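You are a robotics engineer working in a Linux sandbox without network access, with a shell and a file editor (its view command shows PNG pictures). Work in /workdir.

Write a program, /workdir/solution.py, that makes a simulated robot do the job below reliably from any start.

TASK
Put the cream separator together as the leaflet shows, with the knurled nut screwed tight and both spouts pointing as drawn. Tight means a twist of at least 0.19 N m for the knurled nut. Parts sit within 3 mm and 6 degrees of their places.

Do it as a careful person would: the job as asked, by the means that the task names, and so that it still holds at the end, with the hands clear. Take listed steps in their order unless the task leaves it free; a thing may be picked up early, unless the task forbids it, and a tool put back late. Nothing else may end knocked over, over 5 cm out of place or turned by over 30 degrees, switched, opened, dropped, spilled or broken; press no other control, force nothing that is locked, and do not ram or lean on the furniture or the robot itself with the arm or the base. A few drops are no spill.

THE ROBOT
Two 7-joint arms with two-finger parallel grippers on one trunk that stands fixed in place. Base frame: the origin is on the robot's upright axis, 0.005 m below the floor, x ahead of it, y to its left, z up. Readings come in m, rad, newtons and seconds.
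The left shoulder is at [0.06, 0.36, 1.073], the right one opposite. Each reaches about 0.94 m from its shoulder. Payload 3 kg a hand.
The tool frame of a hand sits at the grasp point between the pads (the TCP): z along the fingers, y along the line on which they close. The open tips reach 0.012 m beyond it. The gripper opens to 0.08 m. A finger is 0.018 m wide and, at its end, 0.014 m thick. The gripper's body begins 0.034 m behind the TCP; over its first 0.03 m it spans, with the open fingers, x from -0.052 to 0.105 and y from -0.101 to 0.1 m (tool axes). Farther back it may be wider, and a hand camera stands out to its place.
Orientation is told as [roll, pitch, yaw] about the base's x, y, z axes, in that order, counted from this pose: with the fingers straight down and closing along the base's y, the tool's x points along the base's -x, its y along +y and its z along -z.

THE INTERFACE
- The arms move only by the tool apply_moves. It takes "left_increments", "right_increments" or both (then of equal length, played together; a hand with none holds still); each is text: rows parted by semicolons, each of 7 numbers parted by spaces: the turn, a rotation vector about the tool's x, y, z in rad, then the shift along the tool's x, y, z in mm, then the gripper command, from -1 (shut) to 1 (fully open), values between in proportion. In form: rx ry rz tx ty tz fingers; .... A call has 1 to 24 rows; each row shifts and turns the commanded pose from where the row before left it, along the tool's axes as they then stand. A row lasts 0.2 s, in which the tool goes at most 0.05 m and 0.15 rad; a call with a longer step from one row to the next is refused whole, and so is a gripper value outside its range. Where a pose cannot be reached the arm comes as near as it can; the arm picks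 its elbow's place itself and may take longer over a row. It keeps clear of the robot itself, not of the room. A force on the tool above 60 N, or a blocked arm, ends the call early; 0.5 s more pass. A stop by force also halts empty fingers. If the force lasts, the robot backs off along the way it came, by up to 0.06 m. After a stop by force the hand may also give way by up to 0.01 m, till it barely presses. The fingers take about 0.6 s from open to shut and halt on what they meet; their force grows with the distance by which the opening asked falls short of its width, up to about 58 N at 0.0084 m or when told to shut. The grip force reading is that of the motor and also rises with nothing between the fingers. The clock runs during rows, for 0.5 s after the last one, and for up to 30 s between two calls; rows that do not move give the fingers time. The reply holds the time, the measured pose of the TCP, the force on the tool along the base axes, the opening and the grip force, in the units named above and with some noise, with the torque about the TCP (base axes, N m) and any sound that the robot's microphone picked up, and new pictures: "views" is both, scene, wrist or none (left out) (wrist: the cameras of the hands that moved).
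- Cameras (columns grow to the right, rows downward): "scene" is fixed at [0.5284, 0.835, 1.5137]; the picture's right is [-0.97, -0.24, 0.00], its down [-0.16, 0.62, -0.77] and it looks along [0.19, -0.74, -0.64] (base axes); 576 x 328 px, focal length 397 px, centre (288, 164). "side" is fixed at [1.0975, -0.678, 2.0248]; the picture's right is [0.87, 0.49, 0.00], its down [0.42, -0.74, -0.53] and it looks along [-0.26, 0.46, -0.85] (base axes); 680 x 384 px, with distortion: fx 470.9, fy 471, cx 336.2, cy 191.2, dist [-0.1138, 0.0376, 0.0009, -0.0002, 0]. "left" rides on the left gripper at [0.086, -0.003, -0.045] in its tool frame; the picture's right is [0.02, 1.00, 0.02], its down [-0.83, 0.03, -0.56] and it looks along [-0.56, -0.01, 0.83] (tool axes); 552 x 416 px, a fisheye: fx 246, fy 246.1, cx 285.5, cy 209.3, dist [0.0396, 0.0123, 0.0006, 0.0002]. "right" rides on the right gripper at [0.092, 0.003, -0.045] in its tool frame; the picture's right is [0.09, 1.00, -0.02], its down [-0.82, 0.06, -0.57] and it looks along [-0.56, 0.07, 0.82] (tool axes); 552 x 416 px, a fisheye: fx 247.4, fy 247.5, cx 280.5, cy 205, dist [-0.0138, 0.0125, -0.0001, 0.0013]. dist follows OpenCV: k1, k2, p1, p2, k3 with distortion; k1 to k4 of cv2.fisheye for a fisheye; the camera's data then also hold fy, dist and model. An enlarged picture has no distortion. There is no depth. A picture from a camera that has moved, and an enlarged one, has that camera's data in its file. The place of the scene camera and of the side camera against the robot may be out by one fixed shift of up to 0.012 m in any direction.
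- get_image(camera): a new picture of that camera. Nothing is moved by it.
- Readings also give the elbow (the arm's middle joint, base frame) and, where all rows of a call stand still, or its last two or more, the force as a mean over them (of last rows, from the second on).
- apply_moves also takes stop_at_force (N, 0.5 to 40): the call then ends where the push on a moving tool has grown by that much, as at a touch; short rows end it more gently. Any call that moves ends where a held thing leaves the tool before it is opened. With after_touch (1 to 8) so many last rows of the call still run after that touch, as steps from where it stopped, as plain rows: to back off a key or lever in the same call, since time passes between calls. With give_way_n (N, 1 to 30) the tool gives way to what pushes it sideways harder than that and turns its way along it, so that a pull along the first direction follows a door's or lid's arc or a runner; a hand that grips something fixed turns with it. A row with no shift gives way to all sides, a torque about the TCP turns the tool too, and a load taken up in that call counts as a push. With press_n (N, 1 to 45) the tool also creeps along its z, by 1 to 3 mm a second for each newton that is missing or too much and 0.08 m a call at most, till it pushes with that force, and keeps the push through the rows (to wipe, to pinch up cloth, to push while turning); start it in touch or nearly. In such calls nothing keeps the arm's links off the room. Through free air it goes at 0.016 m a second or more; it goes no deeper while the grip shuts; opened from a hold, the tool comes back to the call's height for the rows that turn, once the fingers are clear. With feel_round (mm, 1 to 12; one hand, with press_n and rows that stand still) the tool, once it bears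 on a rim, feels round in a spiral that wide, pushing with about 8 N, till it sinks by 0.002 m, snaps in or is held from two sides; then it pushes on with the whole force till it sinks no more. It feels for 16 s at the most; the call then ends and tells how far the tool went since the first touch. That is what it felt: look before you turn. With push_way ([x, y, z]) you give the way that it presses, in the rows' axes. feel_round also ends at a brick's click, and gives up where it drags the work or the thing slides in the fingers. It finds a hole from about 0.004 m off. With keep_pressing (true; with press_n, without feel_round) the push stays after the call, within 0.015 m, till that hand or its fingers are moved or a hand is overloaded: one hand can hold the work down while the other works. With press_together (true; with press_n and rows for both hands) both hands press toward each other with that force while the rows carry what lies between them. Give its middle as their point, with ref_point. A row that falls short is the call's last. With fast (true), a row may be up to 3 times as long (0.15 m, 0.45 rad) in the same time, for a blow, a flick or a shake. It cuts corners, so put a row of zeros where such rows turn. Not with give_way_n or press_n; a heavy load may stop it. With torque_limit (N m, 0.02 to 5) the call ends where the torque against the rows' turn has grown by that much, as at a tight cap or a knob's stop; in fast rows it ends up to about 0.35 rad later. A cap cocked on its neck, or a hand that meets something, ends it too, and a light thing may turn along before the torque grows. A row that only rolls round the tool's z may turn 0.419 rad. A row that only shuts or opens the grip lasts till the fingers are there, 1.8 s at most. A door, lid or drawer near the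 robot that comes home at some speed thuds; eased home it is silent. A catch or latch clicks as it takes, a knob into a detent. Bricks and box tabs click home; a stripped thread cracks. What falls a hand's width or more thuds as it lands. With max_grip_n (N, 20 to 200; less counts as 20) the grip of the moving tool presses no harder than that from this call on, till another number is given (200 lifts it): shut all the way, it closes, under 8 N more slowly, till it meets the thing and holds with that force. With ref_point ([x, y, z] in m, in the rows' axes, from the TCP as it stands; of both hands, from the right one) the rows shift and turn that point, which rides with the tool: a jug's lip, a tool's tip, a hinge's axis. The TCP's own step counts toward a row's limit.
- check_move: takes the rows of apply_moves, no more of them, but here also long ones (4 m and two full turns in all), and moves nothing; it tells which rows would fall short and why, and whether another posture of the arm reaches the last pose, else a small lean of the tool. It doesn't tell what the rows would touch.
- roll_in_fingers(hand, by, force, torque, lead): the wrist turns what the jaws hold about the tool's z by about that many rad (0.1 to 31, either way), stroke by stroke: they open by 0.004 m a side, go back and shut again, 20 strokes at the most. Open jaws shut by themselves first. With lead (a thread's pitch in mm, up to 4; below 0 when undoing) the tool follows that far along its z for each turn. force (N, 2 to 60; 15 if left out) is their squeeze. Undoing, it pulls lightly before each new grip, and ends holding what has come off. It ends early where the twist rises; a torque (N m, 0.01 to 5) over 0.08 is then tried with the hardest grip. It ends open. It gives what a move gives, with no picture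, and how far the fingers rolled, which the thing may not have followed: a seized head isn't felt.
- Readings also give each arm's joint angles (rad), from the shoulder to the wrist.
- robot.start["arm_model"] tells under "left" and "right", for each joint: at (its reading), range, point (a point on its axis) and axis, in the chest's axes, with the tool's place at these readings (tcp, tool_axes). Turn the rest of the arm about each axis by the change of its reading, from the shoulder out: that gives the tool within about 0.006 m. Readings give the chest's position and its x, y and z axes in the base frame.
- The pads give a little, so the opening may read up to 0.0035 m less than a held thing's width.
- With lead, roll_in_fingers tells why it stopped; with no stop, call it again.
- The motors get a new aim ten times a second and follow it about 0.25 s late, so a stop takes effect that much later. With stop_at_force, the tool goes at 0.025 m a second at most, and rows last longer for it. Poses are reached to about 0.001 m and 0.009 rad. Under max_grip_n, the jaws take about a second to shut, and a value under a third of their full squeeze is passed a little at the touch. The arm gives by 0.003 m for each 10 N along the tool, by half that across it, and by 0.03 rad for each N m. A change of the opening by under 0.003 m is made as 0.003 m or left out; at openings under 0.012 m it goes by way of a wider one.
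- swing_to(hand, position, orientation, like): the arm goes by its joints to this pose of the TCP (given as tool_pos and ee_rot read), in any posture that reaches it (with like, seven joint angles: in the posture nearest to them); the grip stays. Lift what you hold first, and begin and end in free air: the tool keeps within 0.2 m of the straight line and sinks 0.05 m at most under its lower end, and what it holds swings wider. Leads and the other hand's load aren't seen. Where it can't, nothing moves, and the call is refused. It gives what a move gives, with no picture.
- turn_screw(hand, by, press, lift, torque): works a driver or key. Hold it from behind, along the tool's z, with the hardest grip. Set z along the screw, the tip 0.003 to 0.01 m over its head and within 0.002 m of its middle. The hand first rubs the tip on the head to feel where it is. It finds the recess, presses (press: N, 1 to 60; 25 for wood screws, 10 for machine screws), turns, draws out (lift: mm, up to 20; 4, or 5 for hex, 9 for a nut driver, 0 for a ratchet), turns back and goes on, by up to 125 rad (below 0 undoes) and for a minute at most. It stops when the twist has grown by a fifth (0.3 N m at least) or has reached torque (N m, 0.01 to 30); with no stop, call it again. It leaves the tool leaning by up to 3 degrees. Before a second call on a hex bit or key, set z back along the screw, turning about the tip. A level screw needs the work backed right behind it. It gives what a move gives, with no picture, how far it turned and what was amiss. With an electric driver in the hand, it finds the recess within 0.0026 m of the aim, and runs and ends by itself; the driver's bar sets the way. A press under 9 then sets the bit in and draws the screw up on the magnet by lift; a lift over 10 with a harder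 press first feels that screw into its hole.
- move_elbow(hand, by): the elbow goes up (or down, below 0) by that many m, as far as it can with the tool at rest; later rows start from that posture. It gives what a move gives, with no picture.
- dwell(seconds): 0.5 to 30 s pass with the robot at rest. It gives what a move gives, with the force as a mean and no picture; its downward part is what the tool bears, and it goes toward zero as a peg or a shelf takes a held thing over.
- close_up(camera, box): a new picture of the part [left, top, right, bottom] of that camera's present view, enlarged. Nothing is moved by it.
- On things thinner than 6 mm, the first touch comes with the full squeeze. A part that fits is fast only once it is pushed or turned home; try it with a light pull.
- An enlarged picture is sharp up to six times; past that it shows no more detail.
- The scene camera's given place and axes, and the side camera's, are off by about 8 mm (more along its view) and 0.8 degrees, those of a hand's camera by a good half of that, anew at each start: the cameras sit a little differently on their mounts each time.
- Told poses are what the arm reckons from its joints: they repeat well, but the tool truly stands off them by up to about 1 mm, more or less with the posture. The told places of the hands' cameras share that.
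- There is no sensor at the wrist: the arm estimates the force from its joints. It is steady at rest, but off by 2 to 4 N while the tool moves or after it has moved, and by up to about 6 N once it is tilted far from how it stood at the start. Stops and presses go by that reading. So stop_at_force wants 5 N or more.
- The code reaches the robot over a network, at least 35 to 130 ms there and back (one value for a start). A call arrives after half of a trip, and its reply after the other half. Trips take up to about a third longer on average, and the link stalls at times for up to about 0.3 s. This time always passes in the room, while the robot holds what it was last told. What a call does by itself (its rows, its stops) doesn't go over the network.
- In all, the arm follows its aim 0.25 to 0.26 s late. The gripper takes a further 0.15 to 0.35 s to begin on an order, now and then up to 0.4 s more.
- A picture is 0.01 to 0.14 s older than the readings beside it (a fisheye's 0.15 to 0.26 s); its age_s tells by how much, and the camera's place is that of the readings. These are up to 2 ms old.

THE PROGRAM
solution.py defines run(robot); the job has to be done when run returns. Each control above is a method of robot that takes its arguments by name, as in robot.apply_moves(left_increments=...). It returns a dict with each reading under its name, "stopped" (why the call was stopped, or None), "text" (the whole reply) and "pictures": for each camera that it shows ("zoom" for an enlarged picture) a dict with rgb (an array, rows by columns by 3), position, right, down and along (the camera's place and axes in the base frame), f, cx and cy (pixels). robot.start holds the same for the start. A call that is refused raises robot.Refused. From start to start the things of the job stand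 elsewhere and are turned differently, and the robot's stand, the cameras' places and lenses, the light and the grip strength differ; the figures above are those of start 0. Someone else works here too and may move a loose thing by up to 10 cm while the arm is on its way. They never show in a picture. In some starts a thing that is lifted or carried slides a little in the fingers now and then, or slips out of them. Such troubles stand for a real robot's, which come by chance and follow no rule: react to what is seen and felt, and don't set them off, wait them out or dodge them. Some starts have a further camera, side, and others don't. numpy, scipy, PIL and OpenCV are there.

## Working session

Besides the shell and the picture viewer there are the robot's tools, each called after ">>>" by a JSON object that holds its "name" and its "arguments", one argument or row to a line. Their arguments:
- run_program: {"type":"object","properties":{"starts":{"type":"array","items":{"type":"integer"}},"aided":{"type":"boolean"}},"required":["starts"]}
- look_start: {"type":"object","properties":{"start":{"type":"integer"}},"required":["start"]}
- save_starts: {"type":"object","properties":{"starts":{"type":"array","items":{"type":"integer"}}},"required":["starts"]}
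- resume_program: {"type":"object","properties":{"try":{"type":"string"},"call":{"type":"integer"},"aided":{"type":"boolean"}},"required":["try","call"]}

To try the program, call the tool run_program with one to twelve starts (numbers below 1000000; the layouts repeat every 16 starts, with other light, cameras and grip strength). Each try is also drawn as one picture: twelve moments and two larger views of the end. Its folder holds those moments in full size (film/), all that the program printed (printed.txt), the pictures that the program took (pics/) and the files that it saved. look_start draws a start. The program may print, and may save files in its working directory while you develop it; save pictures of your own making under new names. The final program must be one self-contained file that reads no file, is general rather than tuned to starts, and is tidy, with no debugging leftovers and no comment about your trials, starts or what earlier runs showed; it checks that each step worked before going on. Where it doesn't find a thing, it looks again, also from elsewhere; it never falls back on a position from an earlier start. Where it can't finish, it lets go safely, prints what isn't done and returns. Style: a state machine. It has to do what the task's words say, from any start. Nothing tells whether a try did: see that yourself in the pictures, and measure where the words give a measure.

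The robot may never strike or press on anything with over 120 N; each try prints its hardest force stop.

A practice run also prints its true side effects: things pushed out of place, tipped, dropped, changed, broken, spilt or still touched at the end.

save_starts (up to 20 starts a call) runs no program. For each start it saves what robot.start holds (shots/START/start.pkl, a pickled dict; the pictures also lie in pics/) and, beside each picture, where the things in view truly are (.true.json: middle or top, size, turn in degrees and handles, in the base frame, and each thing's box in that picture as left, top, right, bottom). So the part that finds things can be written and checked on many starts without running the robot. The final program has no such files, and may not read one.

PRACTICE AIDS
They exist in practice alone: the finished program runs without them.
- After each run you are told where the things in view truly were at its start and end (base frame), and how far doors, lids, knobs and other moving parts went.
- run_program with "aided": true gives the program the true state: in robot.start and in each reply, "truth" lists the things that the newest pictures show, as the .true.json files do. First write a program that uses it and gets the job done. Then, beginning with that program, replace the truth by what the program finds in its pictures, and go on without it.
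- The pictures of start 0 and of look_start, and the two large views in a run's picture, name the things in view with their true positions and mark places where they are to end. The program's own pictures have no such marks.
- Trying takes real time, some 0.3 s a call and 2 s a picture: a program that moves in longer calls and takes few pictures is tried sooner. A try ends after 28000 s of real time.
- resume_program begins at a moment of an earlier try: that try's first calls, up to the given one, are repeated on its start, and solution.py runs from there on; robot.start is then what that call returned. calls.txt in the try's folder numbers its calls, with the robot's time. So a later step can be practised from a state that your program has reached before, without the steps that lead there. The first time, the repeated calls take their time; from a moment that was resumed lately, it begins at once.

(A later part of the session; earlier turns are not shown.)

```bash
cd /workdir/dev && wc -l src/*.py *.py && cat src/10_geometry.py src/20_shapes.py
```

```text
   96 src/10_geometry.py
  211 src/20_shapes.py
  307 src/30_vision.py
  199 src/40_hand.py
  415 src/50_job.py
   11 build.py
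   14 cal0.py
   25 cal1.py
  102 debug.py
   19 e1.py
    8 e2.py
   31 e3.py
   23 e4.py
   22 e5.py
   14 e6.py
   86 geo.py
   84 lib0.py
   12 meas.py
   18 meas2.py
   16 mont.py
    4 sub.py
   10 summ.py
   25 t1.py
 1752 total
"""Puts the cream separator together as its leaflet shows.

The parts are found by matching their outlines to the edges in the hand cameras' pictures. A state
machine (class Assembly) takes them one by one: find, grip, carry, line up, seat, let go, check.
Lengths are in metres and poses are 4x4 matrices; only the drawings of the parts are in millimetres.
"""
from dataclasses import dataclass, field
from functools import cached_property
from itertools import product

import cv2
import numpy as np
from scipy.spatial.transform import Rotation

MM = 0.001
UP = np.array([0.0, 0.0, 1.0])


# ---------------------------------------------------------------------------------------------
# Poses
# ---------------------------------------------------------------------------------------------

def shift(x=0.0, y=0.0, z=0.0):
    pose = np.eye(4)
    pose[:3, 3] = x, y, z
    return pose


def turn(x=0.0, y=0.0, z=0.0):
    pose = np.eye(4)
    pose[:3, :3] = cv2.Rodrigues(np.array([x, y, z], float))[0]
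    return pose


FINGERS_DOWN = np.diag([-1.0, 1.0, -1.0, 1.0])
inverse = np.linalg.inv


def apply(pose, points):
    return np.asarray(points) @ pose[:3, :3].T + pose[:3, 3]


def place_of(pose):
    return pose[:3, 3].copy()


def turn_of(pose):
    return Rotation.from_matrix(pose[:3, :3]).as_rotvec()


def heading_of(pose):
    return np.arctan2(pose[1, 0], pose[0, 0])


def tilt_of(pose):
    return np.arccos(np.clip(pose[2, 2], -1, 1))


def standing(place, heading=0.0):
    return shift(*place) @ turn(z=heading)


def nudged(pose, by, about=None):
    """The pose shifted by by[:3] and turned by by[3:] about a point, all in the base's axes."""
    about = place_of(pose) if about is None else about
    return shift(*(about + by[:3])) @ turn(*by[3:]) @ shift(*-about) @ pose


def between(first, second, share):
    step = np.r_[place_of(second) - place_of(first), turn_of(second @ inverse(first))]
    return nudged(first, share * step)


def apart(first, second):
    """The distance of two poses as seen from above."""
    return np.linalg.norm(first[:2, 3] - second[:2, 3])


def wrapped(angle, period=2 * np.pi):
    return (angle + period / 2) % period - period / 2


def unit(vectors):
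    return vectors / (np.linalg.norm(vectors, axis=-1, keepdims=True) + 1e-12)


def steps(span, step):
    """Values from -span to span."""
    count = int(round(span / step))
    return np.arange(-count, count + 1) * step


def grid(xs, ys, zs=(0.0,)):
    return np.stack(np.meshgrid(xs, ys, zs, indexing="ij"), -1).reshape(-1, 3)


# ---------------------------------------------------------------------------------------------
# Drawings of the parts (millimetres, z up from the foot, at nominal size)
# ---------------------------------------------------------------------------------------------

def circle(radius, z, rounding=0.0, y=0.0):
    """Samples of a circular edge, as rows of point, tangent and the edge's own radius."""
    count = int(np.clip(2.2 * radius, 20, 72))
    angle = np.arange(count) * 2 * np.pi / count
    cos, sin, zero = np.cos(angle), np.sin(angle), np.zeros(count)
    return np.stack([radius * cos, radius * sin + y, zero + z, -sin, cos, zero, zero + rounding], 1)


def line(start, end, rounding=0.0):
    """Samples of a straight edge; with a rounding, of the two sides of a rod."""
    start, end = np.array(start, float), np.array(end, float)
    count = int(np.clip(np.linalg.norm(end - start) / 2, 4, 16))
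    points = start + (np.arange(count)[:, None] + 0.5) / count * (end - start)
    return np.hstack([points, np.tile([*unit(end - start), rounding], (count, 1))])


def rounded_box(low, high, rounding):
    corners = grid(*zip(np.add(low, rounding), np.subtract(high, rounding)))
    return [line(a, b, rounding) for a, b in product(corners, corners)
            if (a != b).sum() == 1 and (b >= a).all()]


def channel(top):
    """The edges of a spout's open channel, which runs along x."""
    walls = [line((60, y, top - 1.2), (123, y, top - 6.8), 1.4) for y in (-10, 10)]
    return walls + [line((60, y, top - 15), (123, y, top - 20.6)) for y in (-11.4, 11.4)]


def lip(shoulder):
    """The stepped rim that the next part fits over: its profile and its edges."""
    profile = [(57.5, 0), (53.8, 0), (53.8, 3.6), (52, 6), (49, 6)]
    profile = [(r, shoulder + z) for r, z in profile]
    return profile, [circle(*profile[i]) for i in (0, 3, 4)]


@dataclass(eq=False)
class Shape:
    name: str
    colour: str
    profile: list                   # the turned body's section, as (radius, z)
    edges: list                     # what shows as an edge in a picture
    face: tuple                     # a circle (radius, z) on which the colour shows from above
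    grip_z: float = 0.0             # height of the fingertips in the grip
    grip_width: float = 0.0
    grip_radius: float = 0.0        # above 0: too wide for the jaws, taken by its wall
    boxes: list = field(default_factory=list)   # what stands out of the turned body
    period: float = 0.0             # above 0: its heading matters, and repeats after this angle

    @cached_property
    def samples(self):
        return np.vstack(self.edges)

    @cached_property
    def radius(self):
        return max(r for r, _ in self.profile)

    @cached_property
    def height(self):
        return max([z for _, z in self.profile] + [high[2] for _, high in self.boxes])

    @cached_property
    def extent(self):
        """The radius of a ball round its middle that holds all its edges."""
        return np.linalg.norm(self.samples[:, :3] - UP * self.height / 2, axis=1).max()

    @cached_property
    def section(self):
        """The profile as a mask of ten cells a millimetre, made slightly thinner."""
        mask = np.zeros((int(10 * self.height) + 20, int(10 * self.radius) + 10), np.uint8)
        cv2.fillPoly(mask, [np.round(10 * np.add(self.profile, (0, 1))).astype(np.int32)], 1)
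        return cv2.erode(mask, np.ones((7, 7), np.uint8)) > 0

    def contains(self, points):
        rows, columns = self.section.shape
        row = np.clip(10 * points[..., 2] + 10.5, 0, rows - 1).astype(int)
        column = np.clip(10 * np.hypot(points[..., 0], points[..., 1]) + 0.5, 0, columns - 1)
        inside = self.section[row, column.astype(int)]
        for low, high in self.boxes:
            core = np.clip(points, np.add(low, 2.5), np.subtract(high, 2.5))
            inside |= np.linalg.norm(points - core, axis=-1) < 2.3
        return inside


def make_shapes():
    base_lip, base_rim = lip(66)
    milk_lip, milk_rim = lip(46)
    cream_lip, cream_rim = lip(30)
    chamber_lip, chamber_rim = lip(40)
    handle = (-20, -6, 66), (20, 6, 82)
    return [
        Shape("base", "red",
              [(0, 0), (70, 0), (70, 8), (63, 14), *base_lip, (49, 66), (12, 66), (12, 70.5),
               (5, 72), (5, 84), (3, 88), (0, 88)],
              [*base_rim, circle(49, 66), circle(12, 70.5), circle(70, 8), circle(70, 0)], (30, 66)),
        Shape("bowl bottom", "grey",
              [(0, 0), (33, 0), (33, 18), (30, 18), (30, 8.4), (24, 8.4), (14, 21), (10, 21),
               (10, 72.4), (8.8, 74), (5.8, 74), (5.8, 30), (0, 30)],
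              [circle(5.8, 74), circle(8.8, 74), circle(33, 18), circle(30, 18), circle(24, 8.4),
               line((0, 0, 26), (0, 0, 70), 10)], (19, 14), 44, 20),
        Shape("rubber ring", "red", [(25, 0), (29.4, 0), (29.4, 3.6), (25, 3.6)],
              [circle(25, 3.6), circle(29.4, 3.6), circle(25, 0), circle(29.4, 0)],
              (27.2, 3.6), 0.6, 58.8),
        Shape("cone disc", "grey", [(24, 0), (24, 3), (14, 16), (10.4, 16), (10.4, 13), (14, 13)],
              [circle(14, 16), circle(10.4, 16), circle(24, 3), circle(24, 0)],
              (12.2, 16), -3, 48),
        Shape("top disc", "red",
              [(24, 0), (24, 3), (14, 16), (14, 29), (10.4, 29), (10.4, 13), (14, 13)],
              [circle(14, 29), circle(10.4, 29), circle(24, 3), circle(24, 0), circle(14, 16)],
              (12.2, 29), 17.5, 28),
        Shape("bowl hood", "grey",
              [(26, 0), (29, 0), (29, 18), (18, 34), (18, 50), (10.3, 50), (10.3, 46), (15, 46),
               (15, 33), (26, 17)],
              [circle(18, 50), circle(10.3, 50), circle(29, 18), circle(18, 34)],
              (14, 50), 35.5, 36),
        Shape("knurled nut", "yellow", [(10.2, 0), (16.8, 0), (16.8, 12), (10.2, 12)],
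              [circle(10.2, 12), circle(16.8, 12), circle(16.8, 0)], (13.5, 12), 2, 33.6),
        Shape("milk spout", "blue",
              [(54.5, 0), (57.5, 0), *milk_lip, (49, 44), (54, 44), (54, 14), (38, 33), (35, 31),
               (54.5, 8)],
              [*milk_rim, circle(38, 33), circle(35, 31), circle(57.5, 0), *channel(45)],
              (53, 50), 37, 8.5, 53.2, [((57, -11.4, 26), (125, 11.4, 34))], 2 * np.pi),
        Shape("cream spout", "yellow",
              [(54.5, 0), (57.5, 0), *cream_lip, (49, 28), (54, 28), (54, 11), (20, 19.6),
               (20, 16.6), (54.5, 8)],
              [*cream_rim, circle(20, 19.6), circle(57.5, 0), *channel(29)],
              (53, 34), 21, 8.5, 53.2, [((57, -11.4, 10), (125, 11.4, 18))], 2 * np.pi),
        Shape("float chamber", "grey",
              [(54.5, 0), (57.5, 0), *chamber_lip, (49, 38), (30.6, 24), (30.6, 13.4), (4, 13.4),
               (4, 9), (54.5, 9)],
              [*chamber_rim, circle(49, 38), circle(30.6, 24), circle(4, 13.4)],
              (40, 31), 40.7, 4.8, 51.4),
        Shape("float", "grey",
              [(0, 0), (26, 0), (26, 10.5), (24.5, 12), (7, 12), (7, 29), (6, 30), (0, 30)],
              [circle(25.8, 11), circle(7, 29), circle(25.8, 1.5)], (17, 12), 14, 14),
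        Shape("milk tank", "grey",
              [(54.5, 0), (57.5, 0), (57.5, 10), (85, 46), (85, 78), (82, 78), (82, 48),
               (53.6, 10.6), (12, 10.6), (12, 28), (7.8, 28), (6.4, 24), (6.4, 7), (54.5, 7)],
              [circle(83.5, 77, 2), circle(81.7, 48), circle(53.6, 10.6), circle(12, 28),
               circle(7.8, 28), circle(85, 46)], (68, 30), 56, 3.5, 83.5),
        Shape("tap plug", "red",
              [(0, 0), (6, 0), (6, 24), (9.5, 24), (9.5, 28), (5, 29), (5, 68), (0, 68)],
              [*rounded_box(*handle, 2.5), line((0, 0, 31), (0, 0, 65), 5), circle(9.5, 28),
               circle(9.5, 24), line((0, 0, 2), (0, 0, 23), 6)], (3, 82), 64, 12, 0, [handle], np.pi),
    ]


BASE, BOWL, RING, DISC, TOP_DISC, HOOD, NUT, MILK, CREAM, CHAMBER, FLOAT, TANK, PLUG = make_shapes()
BOLTS = Shape("bolt heads", "grey", BASE.profile, [circle(4.6, 7, y=y) for y in (-77, 77)], (30, 66),
              period=np.pi)
HOLDER = Shape("plug holder", "pale", [(6.6, 0), (12.5, 0), (12.5, 27), (6.6, 27)],
               [circle(6.6, 27), circle(12.5, 27), line((0, 0, 2), (0, 0, 25), 12.5)], (9.5, 27))


@dataclass(eq=False)
class Body:
    """A shape at a pose; size is the length in metres of one millimetre of its drawing."""
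    shape: Shape
    pose: np.ndarray
    size: float
    match: float = 0.0              # how well the pictures bore it out, up to about 1

    @property
    def drawing(self):
        """Takes points of the drawing to the base frame."""
        return self.pose @ np.diag([self.size] * 3 + [1.0])

    @property
    def middle(self):
        return apply(self.drawing, UP * self.shape.height / 2)

    @property
    def radius(self):
        return self.shape.radius * self.size

    @property
    def top(self):
        return self.pose[2, 3] + self.shape.height * self.size

    def at(self, pose, match=0.0):
        return Body(self.shape, pose, self.size, match)

    def hides(self, points, eye):
        """Which of the points it hides from the eye."""
        to_drawing = inverse(self.drawing)
        points, eye = apply(to_drawing, points), apply(to_drawing, eye)
        rays = unit(eye - points)
        reach = np.hypot(self.shape.extent, self.shape.height / 2)
        nearest = ((UP * self.shape.height / 2 - points) * rays).sum(1)
        along = np.maximum(nearest[:, None] + steps(reach, 0.8), 0.0)
        return self.shape.contains(points[:, None] + along[..., None] * rays[:, None]).any(1)


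TIP = 0.0123                        # the fingertips stand this far beyond the TCP


def finger_boxes(opening):
    """The fingers and the gripper's body, as (low corner, high corner) in the tool frame."""
    boxes = [((-0.022, -0.103, -0.105), (0.022, 0.103, -0.034))]
    for side in (-1, 1):
        for inner, outer, back, front in ((0, 0.0145, -0.006, TIP), (0.009, 0.021, -0.016, -0.005),
                                          (0.011, 0.028, -0.036, -0.015)):
            near, far = sorted(side * (opening / 2 + y) for y in (inner, outer))
            half = 0.009 if inner == 0 else 0.011
            boxes.append(((-half, near, back), (half, far, front)))
    return boxes
```

```bash
cd /workdir/dev && cat src/30_vision.py
```

```text
# ---------------------------------------------------------------------------------------------
# Seeing
# ---------------------------------------------------------------------------------------------

def sample(image, pixels):
    """The image's values at pixel places of any array shape; zero outside it."""
    flat = pixels.reshape(-1, 2)
    padded = np.zeros((-(-max(len(flat), 1) // 512) * 512, 2), np.float32)
    padded[:len(flat)] = flat
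    values = cv2.remap(image, padded.reshape(-1, 512, 2), None, cv2.INTER_LINEAR)
    values = values.reshape(len(padded), -1)
    return values[:len(flat)].reshape(*pixels.shape[:-1], values.shape[1])


def camera_pose(picture):
    pose = shift(*picture["position"])
    axes = np.stack([picture["right"], picture["down"], picture["along"]], 1)
    pose[:3, :3] = Rotation.from_matrix(axes).as_matrix()
    return pose


def lens_pixels(lens, points):
    """Where points, given in the camera's frame, show in its picture."""
    x, y, z = points[..., 0], points[..., 1], points[..., 2]
    if lens.get("model") == "fisheye":
        off_axis = np.hypot(x, y) + 1e-9
        angle = np.arctan2(off_axis, z)
        gain = angle * np.polyval([*lens["dist"][::-1], 1.0], angle ** 2) / off_axis
    else:
        gain = 1 / np.maximum(z, 1e-3)
    return np.stack([lens["cx"] - 0.5 + lens["f"] * gain * x,
                     lens["cy"] - 0.5 + lens.get("fy", lens["f"]) * gain * y], -1)


class View:
    """A hand camera's picture, with the poses of the camera (eye) and the tool."""

    def __init__(self, picture, tool, mount, opening):
        self.picture, self.tool, self.opening = picture, tool, opening
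        self.eye = tool @ mount
        self.blurred = {}

    @cached_property
    def gradient(self):
        image = cv2.GaussianBlur(np.sqrt(self.picture["rgb"].astype(np.float32) + 4), (0, 0), 1.1)
        return cv2.Sobel(image, -1, 1, 0) / 8, cv2.Sobel(image, -1, 0, 1) / 8

    @cached_property
    def grain(self):
        """The gradient below which an edge can't be told from noise."""
        across, down = self.gradient
        strength = np.sqrt((across ** 2 + down ** 2).sum(2))
        return 2.6 * np.quantile(np.append(strength[strength > 1e-3], 0.02), 0.35)

    @cached_property
    def edge_map(self):
        """Thinned edges, as the cosine and sine of twice their normal's angle."""
        across, down = self.gradient
        xx, xy, yy = (across ** 2).sum(2), (across * down).sum(2), (down ** 2).sum(2)
        spread = np.hypot(xx - yy, 2 * xy) + 1e-9
        strength = np.sqrt((xx + yy + spread) / 2)
        angle = np.arctan2(2 * xy, xx - yy) / 2
        here = np.dstack(np.indices(strength.shape)[::-1])
        normal = np.dstack([np.cos(angle), np.sin(angle)])
        ridge = ((strength >= sample(strength, here + normal)[..., 0])
                 & (strength > sample(strength, here - normal)[..., 0]))
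        weight = ridge * strength ** 4 / (strength ** 4 + self.grain ** 4) / spread
        return np.dstack([weight * (xx - yy), weight * 2 * xy]).astype(np.float32)

    @cached_property
    def colours(self):
        image = cv2.GaussianBlur(self.picture["rgb"].astype(np.float32), (0, 0), 1.0)
        red, green, blue = np.log(image + 6).transpose(2, 0, 1)
        masks = {"red": red - green > 0.45,
                 "blue": (blue - red > 0.4) & (blue - green > 0.15),
                 "yellow": (green - blue > 0.4) & (abs(red - green - 0.28) < 0.33)}
        plain = ~(masks["red"] | masks["blue"] | masks["yellow"])
        greenness = green - (red + blue) / 2
        table = np.quantile(np.append(greenness[plain], 0), 0.8)
        masks["grey"] = plain & (greenness < table - 0.08)
        masks["pale"] = (red > green) & ~masks["red"]
        return {name: mask.astype(np.float32) for name, mask in masks.items()}

    def pixels(self, points):
        return lens_pixels(self.picture, apply(inverse(self.eye), points))

    def pixel_size(self, point):
        """The length that one pixel covers at a point."""
        ends = self.pixels(np.array([point, point + MM * self.eye[:3, 0]]))
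        return MM / np.linalg.norm(ends[1] - ends[0])

    def shows(self, points):
        """Which points lie in the picture and aren't behind the gripper."""
        pixels = self.pixels(points)
        seen = ((pixels > 3) & (pixels < np.array(self.picture["rgb"].shape[1::-1]) - 4)).all(1)
        eye = place_of(inverse(self.tool) @ self.eye)
        rays = apply(inverse(self.tool), points) - eye + 1e-9
        for low, high in finger_boxes(self.opening):
            ends = np.stack([(low - eye - MM / 2) / rays, (high - eye + MM / 2) / rays])
            enters, leaves = ends.min(0).max(1), ends.max(0).min(1)
            seen &= ~((enters < leaves) & (enters < 1) & (leaves > 0))
        return seen

    def project_edges(self, points, tangents):
        pixels = self.pixels(points)
        along = unit(self.pixels(points + 1e-4 * tangents) - pixels)
        return pixels, np.stack([-along[..., 1], along[..., 0]], -1)

    def agreement(self, pixels, normals, blur):
        """About 1 where the picture has an edge with that normal, about 0 elsewhere."""
        if blur not in self.blurred:
            self.blurred[blur] = cv2.GaussianBlur(self.edge_map, (0, 0), blur) * blur * 2.5
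        found = sample(self.blurred[blur], pixels)
        x, y = normals[..., 0], normals[..., 1]
        return np.minimum(found[..., 0] * (x * x - y * y) + found[..., 1] * 2 * x * y, 1.0)

    def nearest_edges(self, pixels, normals, window):
        """Looks for an edge along each normal; gives whether there is one, and where."""
        offsets = steps(window + 0.5, 0.5)
        probes = pixels[:, None] + offsets[:, None] * normals[:, None]
        across, down = (sample(image, probes) for image in self.gradient)
        strength = np.linalg.norm(across * normals[:, None, :1] + down * normals[:, None, 1:], axis=2)
        whole = np.sqrt((across ** 2 + down ** 2).sum(2))[:, 1:-1]
        before, at, after = strength[:, :-2], strength[:, 1:-1], strength[:, 2:]
        peak = (at >= before) & (at > after) & (at > 0.7 * self.grain) & (at > 0.85 * whole)
        worth = peak * np.sqrt(at) * np.exp(-(offsets[1:-1] / window) ** 2)
        best = np.arange(len(pixels)), worth.argmax(1)
        fine = 0.25 * (before - after)[best] / np.minimum((before - 2 * at + after)[best], -1e-9)
        return worth[best] > 0, pixels + normals * (offsets[best[1] + 1] + fine)[:, None]


def outline(view, body, others=()):
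    """The body's edges that the view should show, as points and tangents in the base frame."""
    samples, eye = body.shape.samples, place_of(view.eye)
    points = apply(body.drawing, samples[:, :3])
    tangents = samples[:, 3:6] @ body.pose[:3, :3].T
    bulge = unit(np.cross(tangents, eye - points)) * samples[:, 6:] * body.size
    rounded = samples[:, 6] > 0
    points = np.vstack([points + bulge, (points - bulge)[rounded]])
    tangents = np.vstack([tangents, tangents[rounded]])
    seen = view.shows(points)
    for blocker in (body, *others):
        seen[seen] = ~blocker.hides(points[seen], eye)
    return points[seen], tangents[seen]


def rate_shifts(view, points, tangents, shifts, blur):
    """How well an outline matches the picture at each of many shifts."""
    ratings = []
    for batch in np.array_split(shifts, len(shifts) // 1000 + 1):
        pixels, normals = view.project_edges(points + batch[:, None], tangents)
        ratings.append(view.agreement(pixels, normals, blur).sum(1) / max(len(points), 20))
    return np.concatenate(ratings)


def search(view, guesses, span, others=(), axes=np.eye(3)):
    """The best match among the guessed bodies, each shifted by up to span along two axes."""
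    pixel = view.pixel_size(guesses[0].middle)
    step = max(span / 14, 1.5 * pixel)
    best = guesses[0].at(guesses[0].pose, -1.0)
    for body in guesses:
        points, tangents = outline(view, body, others)
        moved = np.zeros(3)
        for reach, stride, skip in ((span, step, 2), (2 * step, max(step / 4, pixel), 1)):
            shifts = moved + grid(steps(reach, stride), steps(reach, stride)) @ axes.T
            blur = max(1, round(0.7 * stride / pixel))
            ratings = rate_shifts(view, points[::skip], tangents[::skip], shifts, blur)
            moved = shifts[ratings.argmax()]
        if ratings.max() > best.match:
            best = body.at(shift(*moved) @ body.pose, ratings.max())
    return best


def pair_edges(view, body, window, others=()):
    """Points of the body's drawing with the edge pixels found for them, and the edges' normals."""
    points, tangents = outline(view, body, others)
    pixels, normals = view.project_edges(points, tangents)
    found, pixels = view.nearest_edges(pixels, normals, window)
    return apply(inverse(body.drawing), points[found]), pixels[found], normals[found]


def misfit(view, eye, body, pairs):
    points, pixels, normals = pairs
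    shown = lens_pixels(view.picture, apply(inverse(eye) @ body.drawing, points))
    return ((shown - pixels) * normals).sum(1)


def solve(errors, values, leeway, tolerances=(2.0, 1.0, 0.7)):
    """Robust least squares on errors in pixels; each value is expected within its leeway of 0."""
    leeway = np.asarray(leeway, float)
    free = np.flatnonzero(leeway)
    values = np.array(values, float)
    for tolerance in tolerances:
        now = errors(values)
        slopes = np.stack([(errors(values + 1e-6 * np.eye(len(values))[i]) - now) / 1e-6
                           for i in free], 1) * leeway[free]
        weights = 0.3 / (1 + (now / tolerance) ** 2)
        normal = slopes.T @ (slopes * weights[:, None]) + np.eye(len(free))
        pull = slopes.T @ (now * weights) + values[free] / leeway[free]
        values[free] -= np.linalg.solve(normal, pull) * leeway[free]
    return values


def match_of(views, body, others=()):
    scores = np.concatenate([view.agreement(*view.project_edges(*outline(view, body, others)), 1)
                             for view in views])
    return scores.sum() / max(len(scores), 25)


def refine(views, body, leeway, others=(), windows=(4, 2.5, 2)):
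    """Fits a body's pose to the views; leeway limits its shift and turn along the base's axes."""
    def posed(values):
        return body.at(nudged(body.pose, values, body.middle))

    def errors(values):
        return np.concatenate([misfit(view, view.eye, posed(values), pairs)
                               for view, pairs in zip(views, paired)])

    leeway = np.array(leeway, float)
    leeway[5] *= body.shape.period > 0
    change = np.zeros(6)
    for window in windows:
        paired = [pair_edges(view, posed(change), window, others) for view in views]
        change = solve(errors, change, leeway)
    return body.at(posed(change).pose, match_of(views, posed(change), others))


ON_ITS_LEVEL = (0.01, 0.01, 0, 0, 0, 0.1)
UPRIGHT = (0.01, 0.01, 0.01, 0, 0, 0.1)
ANY_WAY = (0.005, 0.005, 0.005, 0.08, 0.08, 0.1)


def colour_share(view, body, shifts):
    """How much of the body's face has its colour, at each of many shifts."""
    face = circle(*body.shape.face)[:, :3]
    face = apply(body.drawing, face[::len(face) // 8])
    return sample(view.colours[body.shape.colour], view.pixels(face + shifts[:, None])).mean((1, 2))


def spun(body, angles):
    return [body.at(body.pose @ turn(z=angle)) for angle in angles]


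def candidates(view, body, span, count, others=()):
    """The places within span of the body's pose where the picture looks most like it."""
    step = 2.5 * view.pixel_size(body.middle)
    shifts = grid(steps(span, step), steps(span, step))
    shifts = shifts[colour_share(view, body, shifts) > 0.55]
    cells = np.floor(shifts[:, :2] / 0.12) @ [1, 1000]
    headings = np.arange(0, np.pi, 0.2) if body.shape is PLUG else [0.0]
    ratings = np.zeros((len(headings), len(shifts)))
    for (row, guess), cell in product(enumerate(spun(body, headings)), np.unique(cells)):
        inside = cells == cell
        centre = shifts[inside].mean(0)
        points, tangents = outline(view, guess.at(shift(*centre) @ guess.pose))
        skip = len(points) // 70 + 1
        ratings[row, inside] = rate_shifts(view, points[::skip], tangents[::skip],
                                           shifts[inside] - centre, 2)
    found = []
    while len(found) < count and ratings.size and ratings.max() > 0.25:
        row, column = np.unravel_index(ratings.argmax(), ratings.shape)
        ratings[:, np.linalg.norm(shifts - shifts[column], axis=1) < 0.015] = 0
        guess = body.at(shift(*shifts[column]) @ body.pose @ turn(z=headings[row]))
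        guess = search(view, [guess], 3 * step, others)
        if body.shape.period > np.pi:
            guess = best_heading([view], guess, np.pi)
        found.append(refine([view], guess, (0.01, 0.01, 0.001, 0, 0, 0.1), others, (2.5, 2)))
    return found


def best_heading(views, body, span):
    """The body turned about its axis till what stands out of it matches best."""
    samples = body.shape.samples
    samples = samples[np.hypot(samples[:, 0], samples[:, 1]) > body.shape.radius + 1]

    def rating(guess):
        points, tangents = apply(guess.drawing, samples[:, :3]), samples[:, 3:6] @ guess.pose[:3, :3].T
        total = 0.0
        for view in views:
            pixels, normals = view.project_edges(points, tangents)
            total += view.agreement(pixels, normals, 2).mean()
            total += sample(view.colours[body.shape.colour], pixels).mean()
        return total

    return max(spun(body, steps(span, 0.015)), key=rating)


def calibrate(views, sightings, mount, base, leeway):
    """Finds the camera's true seat on the hand from views of the base, and the base with it.

    The sightings are the base as fitted to each view alone; leeway is for the base's x, y, z
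    and relative size. Gives the mount, the base and the remaining error in pixels.
    """
    def model(values):
        fitted = Body(BASE, shift(*values[6:9]) @ base.pose, base.size * (1 + values[9]))
        return mount @ shift(*values[:3]) @ turn(*values[3:6]), fitted

    def errors(values):
        seat, body = model(values)
        return np.concatenate([misfit(view, view.tool @ seat, body, pairs)
                               for view, pairs in zip(views, paired)])

    paired = [pair_edges(view, body, 2) for view, body in zip(views, sightings)]
    values = solve(errors, np.zeros(10), [0.001] * 3 + [0.002] * 3 + list(leeway), (50, 10, 3, 3))
    return *model(values), np.median(abs(errors(values)))
```

```bash
cd /workdir/dev && cat src/40_hand.py
```

```text
# ---------------------------------------------------------------------------------------------
# Moving
# ---------------------------------------------------------------------------------------------

class Setback(Exception):
    """A step didn't work out."""


ARM_SPAN = 0.714                    # shoulder to wrist, just short of a stretched elbow
WRIST_BACK, WRIST_ASIDE = 0.207, 0.088      # the wrist's place, from the TCP
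WIDE_OPEN = 0.08


def lean_and_yaw(tool):
    """Splits a tool pose into a turn about the upright and the lean that follows it."""
    axis = np.cross(-UP, tool[:3, 2])
    lean = unit(axis) * np.arctan2(np.linalg.norm(axis), -tool[2, 2])
    return lean, heading_of(turn(*-lean) @ tool @ FINGERS_DOWN)


def tool_pose(place, yaw=0.0, pitch=0.0, roll=0.0):
    return standing(place, yaw) @ turn(x=roll) @ turn(y=pitch) @ FINGERS_DOWN


class Hand:
    def __init__(self, robot, side):
        self.robot, self.side = robot, side
        self.outward = 1 if side == "left" else -1
        self.read(robot.start)
        self.aim, self.jaw = self.pose, WIDE_OPEN
        self.lens = robot.start["pictures"][side]
        self.told_mount = self.mount = inverse(self.pose) @ camera_pose(self.lens)
        model = robot.start["arm_model"][side]
        self.shoulder = np.add(robot.start["chest position"], model["point"][0])
        self.twist_range = np.sort(np.sign(model["axis"][6][2]) * np.array(model["range"][6]))
        self.rest = tool_pose((0.42, 0.52 * self.outward, 1.17))
        self.base = None            # the separator's base, as this arm measures it

    def read(self, reply):
        self.reply = reply
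        self.pose = shift(*reply[f"{self.side}_tool_pos"])
        self.pose[:3, :3] = Rotation.from_euler("xyz", reply[f"{self.side}_ee_rot"]).as_matrix()
        self.pose = self.pose @ FINGERS_DOWN
        self.opening = reply[f"{self.side}_opening"]
        self.force = np.array(reply[f"{self.side}_wrist_force"])
        self.torque = np.array(reply[f"{self.side}_torque"])
        return reply

    def bearing(self, place):
        return np.arctan2(place[1] - self.shoulder[1], place[0] - self.shoulder[0])

    def twist(self, tool):
        """About how far the last joint is turned at a pose."""
        middle = self.twist_range.mean()
        return middle + wrapped(lean_and_yaw(tool)[1] - self.bearing(place_of(tool)) - middle)

    def spare_reach(self, tool):
        x, y, z = apply(inverse(tool), self.shoulder)
        return ARM_SPAN - np.hypot(np.hypot(x, y) - WRIST_ASIDE, z + WRIST_BACK)

    def strain(self, tool):
        """0 for an easy pose, rising toward the arm's limits, and infinite beyond them."""
        reach = self.spare_reach(tool)
        twist = np.ptp(self.twist_range) / 2 - abs(self.twist(tool) - self.twist_range.mean()) - 0.2
        if reach < 0 or twist < 0:
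            return np.inf
        return max(0, 1 - reach / 0.02) ** 2 + 0.5 * max(0, 1 - twist / 0.3)

    def way_to(self, goal):
        """Poses from here to the goal, turning the way that the last joint allows."""
        ends = [np.r_[place_of(tool), lean_and_yaw(tool)[0],
                      self.twist(tool) + self.bearing(place_of(tool))] for tool in (self.aim, goal)]
        change = ends[1] - ends[0]
        count = int(max(np.linalg.norm(change[:2]) / 0.025, np.linalg.norm(change[3:]) / 0.12)) + 2
        return [shift(*at[:3]) @ turn(*at[3:6]) @ turn(z=at[6]) @ FINGERS_DOWN
                for at in np.linspace(*ends, count)]

    def move(self, *goals, pace=0.045, spin=0.14, **options):
        """Goes through the poses in straight lines. Tells whether it did so without a stop."""
        poses = [self.aim]
        for goal in goals:
            start, step = poses[-1], inverse(poses[-1]) @ goal
            count = int(max(np.linalg.norm(place_of(step)) / pace,
                            np.linalg.norm(turn_of(step)) / spin)) + 1
            poses += [between(start, goal, (i + 1) / count) for i in range(count)]
        for first in range(0, len(poses) - 1, 24):
            leg = poses[first:first + 25]
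            rows = [[*turn_of(step), *place_of(step) / MM, 2 * self.jaw / WIDE_OPEN - 1]
                    for step in (inverse(a) @ b for a, b in zip(leg, leg[1:]))]
            text = "; ".join(" ".join(f"{value:.5f}" for value in row) for row in rows)
            self.read(self.robot.apply_moves(**{f"{self.side}_increments": text}, **options))
            miss = inverse(leg[-1]) @ self.pose
            if self.reply["stopped"] or "out of reach" in self.reply["text"]:
                self.aim = self.nearest_on(leg)
                return False
            self.aim = leg[-1]
            if "press_n" in options:
                self.aim = self.aim @ shift(z=miss[2, 3])
        return True

    def nearest_on(self, poses):
        """Where along the poses a stopped move has left the commanded pose."""
        def gap(pose):
            miss = inverse(pose) @ self.pose
            return np.hypot(np.linalg.norm(place_of(miss)), 0.1 * np.linalg.norm(turn_of(miss)))

        nearest = min((between(a, b, share) for a, b in zip(poses, poses[1:])
                       for share in np.linspace(0, 1, 21)), key=gap)
        return nearest if gap(nearest) < 0.004 else self.pose

    def settle(self, goal, point=(0, 0, 0), within=0.3 * MM):
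        """Moves in free air till a point of the tool is where the goal pose has it."""
        self.move(goal, pace=0.02)
        for _ in range(3):
            error = apply(self.pose, point) - apply(goal, point)
            twist = turn_of(self.pose @ inverse(goal))
            twist *= abs(twist) > 0.007
            if np.linalg.norm(error * (1, 1, 0.5)) < within and not twist.any():
                break
            self.aim = nudged(goal, 0.7 * np.r_[error, twist], apply(goal, point))
            self.move(goal)

    def feel_to(self, goal, force=6.0, pace=0.002):
        """Goes to the goal gently. Tells whether it got there without touching anything."""
        return self.move(goal, pace=pace, stop_at_force=force)

    def rise(self, by, **options):
        return self.move(shift(z=by) @ self.aim, **options)

    def set_jaw(self, opening, **options):
        self.jaw = float(np.clip(opening, 0, WIDE_OPEN))
        self.move(self.aim, **options)

    def viewpoint(self, target, distance, yaw=0.0, pitch=0.0, roll=0.0):
        """The tool pose from which the camera looks straight at the target."""
        tool = tool_pose((0, 0, 0), yaw, pitch, roll)
        return shift(*(target - apply(tool @ self.mount, UP * distance))) @ tool

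    def look(self, target=None, radius=None):
        """A picture: the whole view, or an enlarged one of a ball round the target."""
        self.read(self.robot.dwell(seconds=0.5))
        if target is None:
            picture = self.robot.get_image(camera=self.side)["pictures"][self.side]
        else:
            seen = apply(inverse(self.pose @ self.mount), target)
            half = max(42, self.lens["f"] * np.arctan2(radius, np.linalg.norm(seen)))
            size = np.array(self.lens["rgb"].shape[1::-1])
            centre = np.clip(lens_pixels(self.lens, seen), half, size - half)
            box = [int(edge) for edge in (*(centre - half), *(centre + half))]
            picture = self.robot.close_up(camera=self.side, box=box)["pictures"]["zoom"]
        tool = camera_pose(picture) @ inverse(self.told_mount)
        return View(picture, tool, self.mount, self.opening)

    def hull(self, opening):
        """Points on the underside and the sides of the hand, in the tool frame."""
        camera = place_of(self.told_mount)
        boxes = finger_boxes(opening) + [
            ((-0.032, -0.035, -0.105), (0.06, 0.035, -0.078)),
            ((-0.053, -0.017, -0.08), (-0.03, 0.017, -0.044)),
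            (camera + (-0.016, -0.015, -0.035), camera + (0.026, 0.015, 0.004)),
            ((-0.06, -0.09, -0.2), (0.06, 0.09, -0.105))]
        return np.vstack([grid(*(np.linspace(a, b, int((b - a) / spacing) + 2)
                                 for a, b, spacing in zip(low, high, (0.015, 0.012, 0.04))))
                          for low, high in boxes])


def columns(body):
    """Upright columns that cover a body, as rows of x, y, radius and the height of the top."""
    shape = body.shape
    if tilt_of(body.pose) > 0.3:
        reach = shape.extent * body.size
        return [[*body.middle[:2], reach, body.middle[2] + reach]]
    spots = [(0, r, z) for r, z in shape.profile
             if not any(r2 >= r and z2 >= z and (r2, z2) != (r, z) for r2, z2 in shape.profile)]
    for low, high in shape.boxes:
        top = high[2] if shape is PLUG else shape.height - 7
        spots += [(x, high[1] + 2, top) for x in np.linspace(low[0] + 6, high[0] - 6, 5)]
    return [[*apply(body.drawing, (x, 0, z))[:2], r * body.size, apply(body.drawing, (x, 0, z))[2]]
            for x, r, z in spots]


def gaps(points, obstacles):
    """For each point and column: how far the point is beside it, and how far above it."""
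    beside = np.hypot(points[:, None, 0] - obstacles[:, 0], points[:, None, 1] - obstacles[:, 1])
    return beside - obstacles[:, 2], points[:, None, 2] - obstacles[:, 3]


def clearance(points, obstacles):
    return np.maximum(*gaps(points, obstacles)).min()


def body_points(body):
    """Points that span a body, in its own frame."""
    points = [circle(r, z)[::3, :3] for r, z in body.shape.profile]
    points += [grid(np.linspace(low[0], high[0], 5), (low[1], high[1]), (low[2] - 4,))
               for low, high in body.shape.boxes]
    return np.vstack(points) * body.size
```

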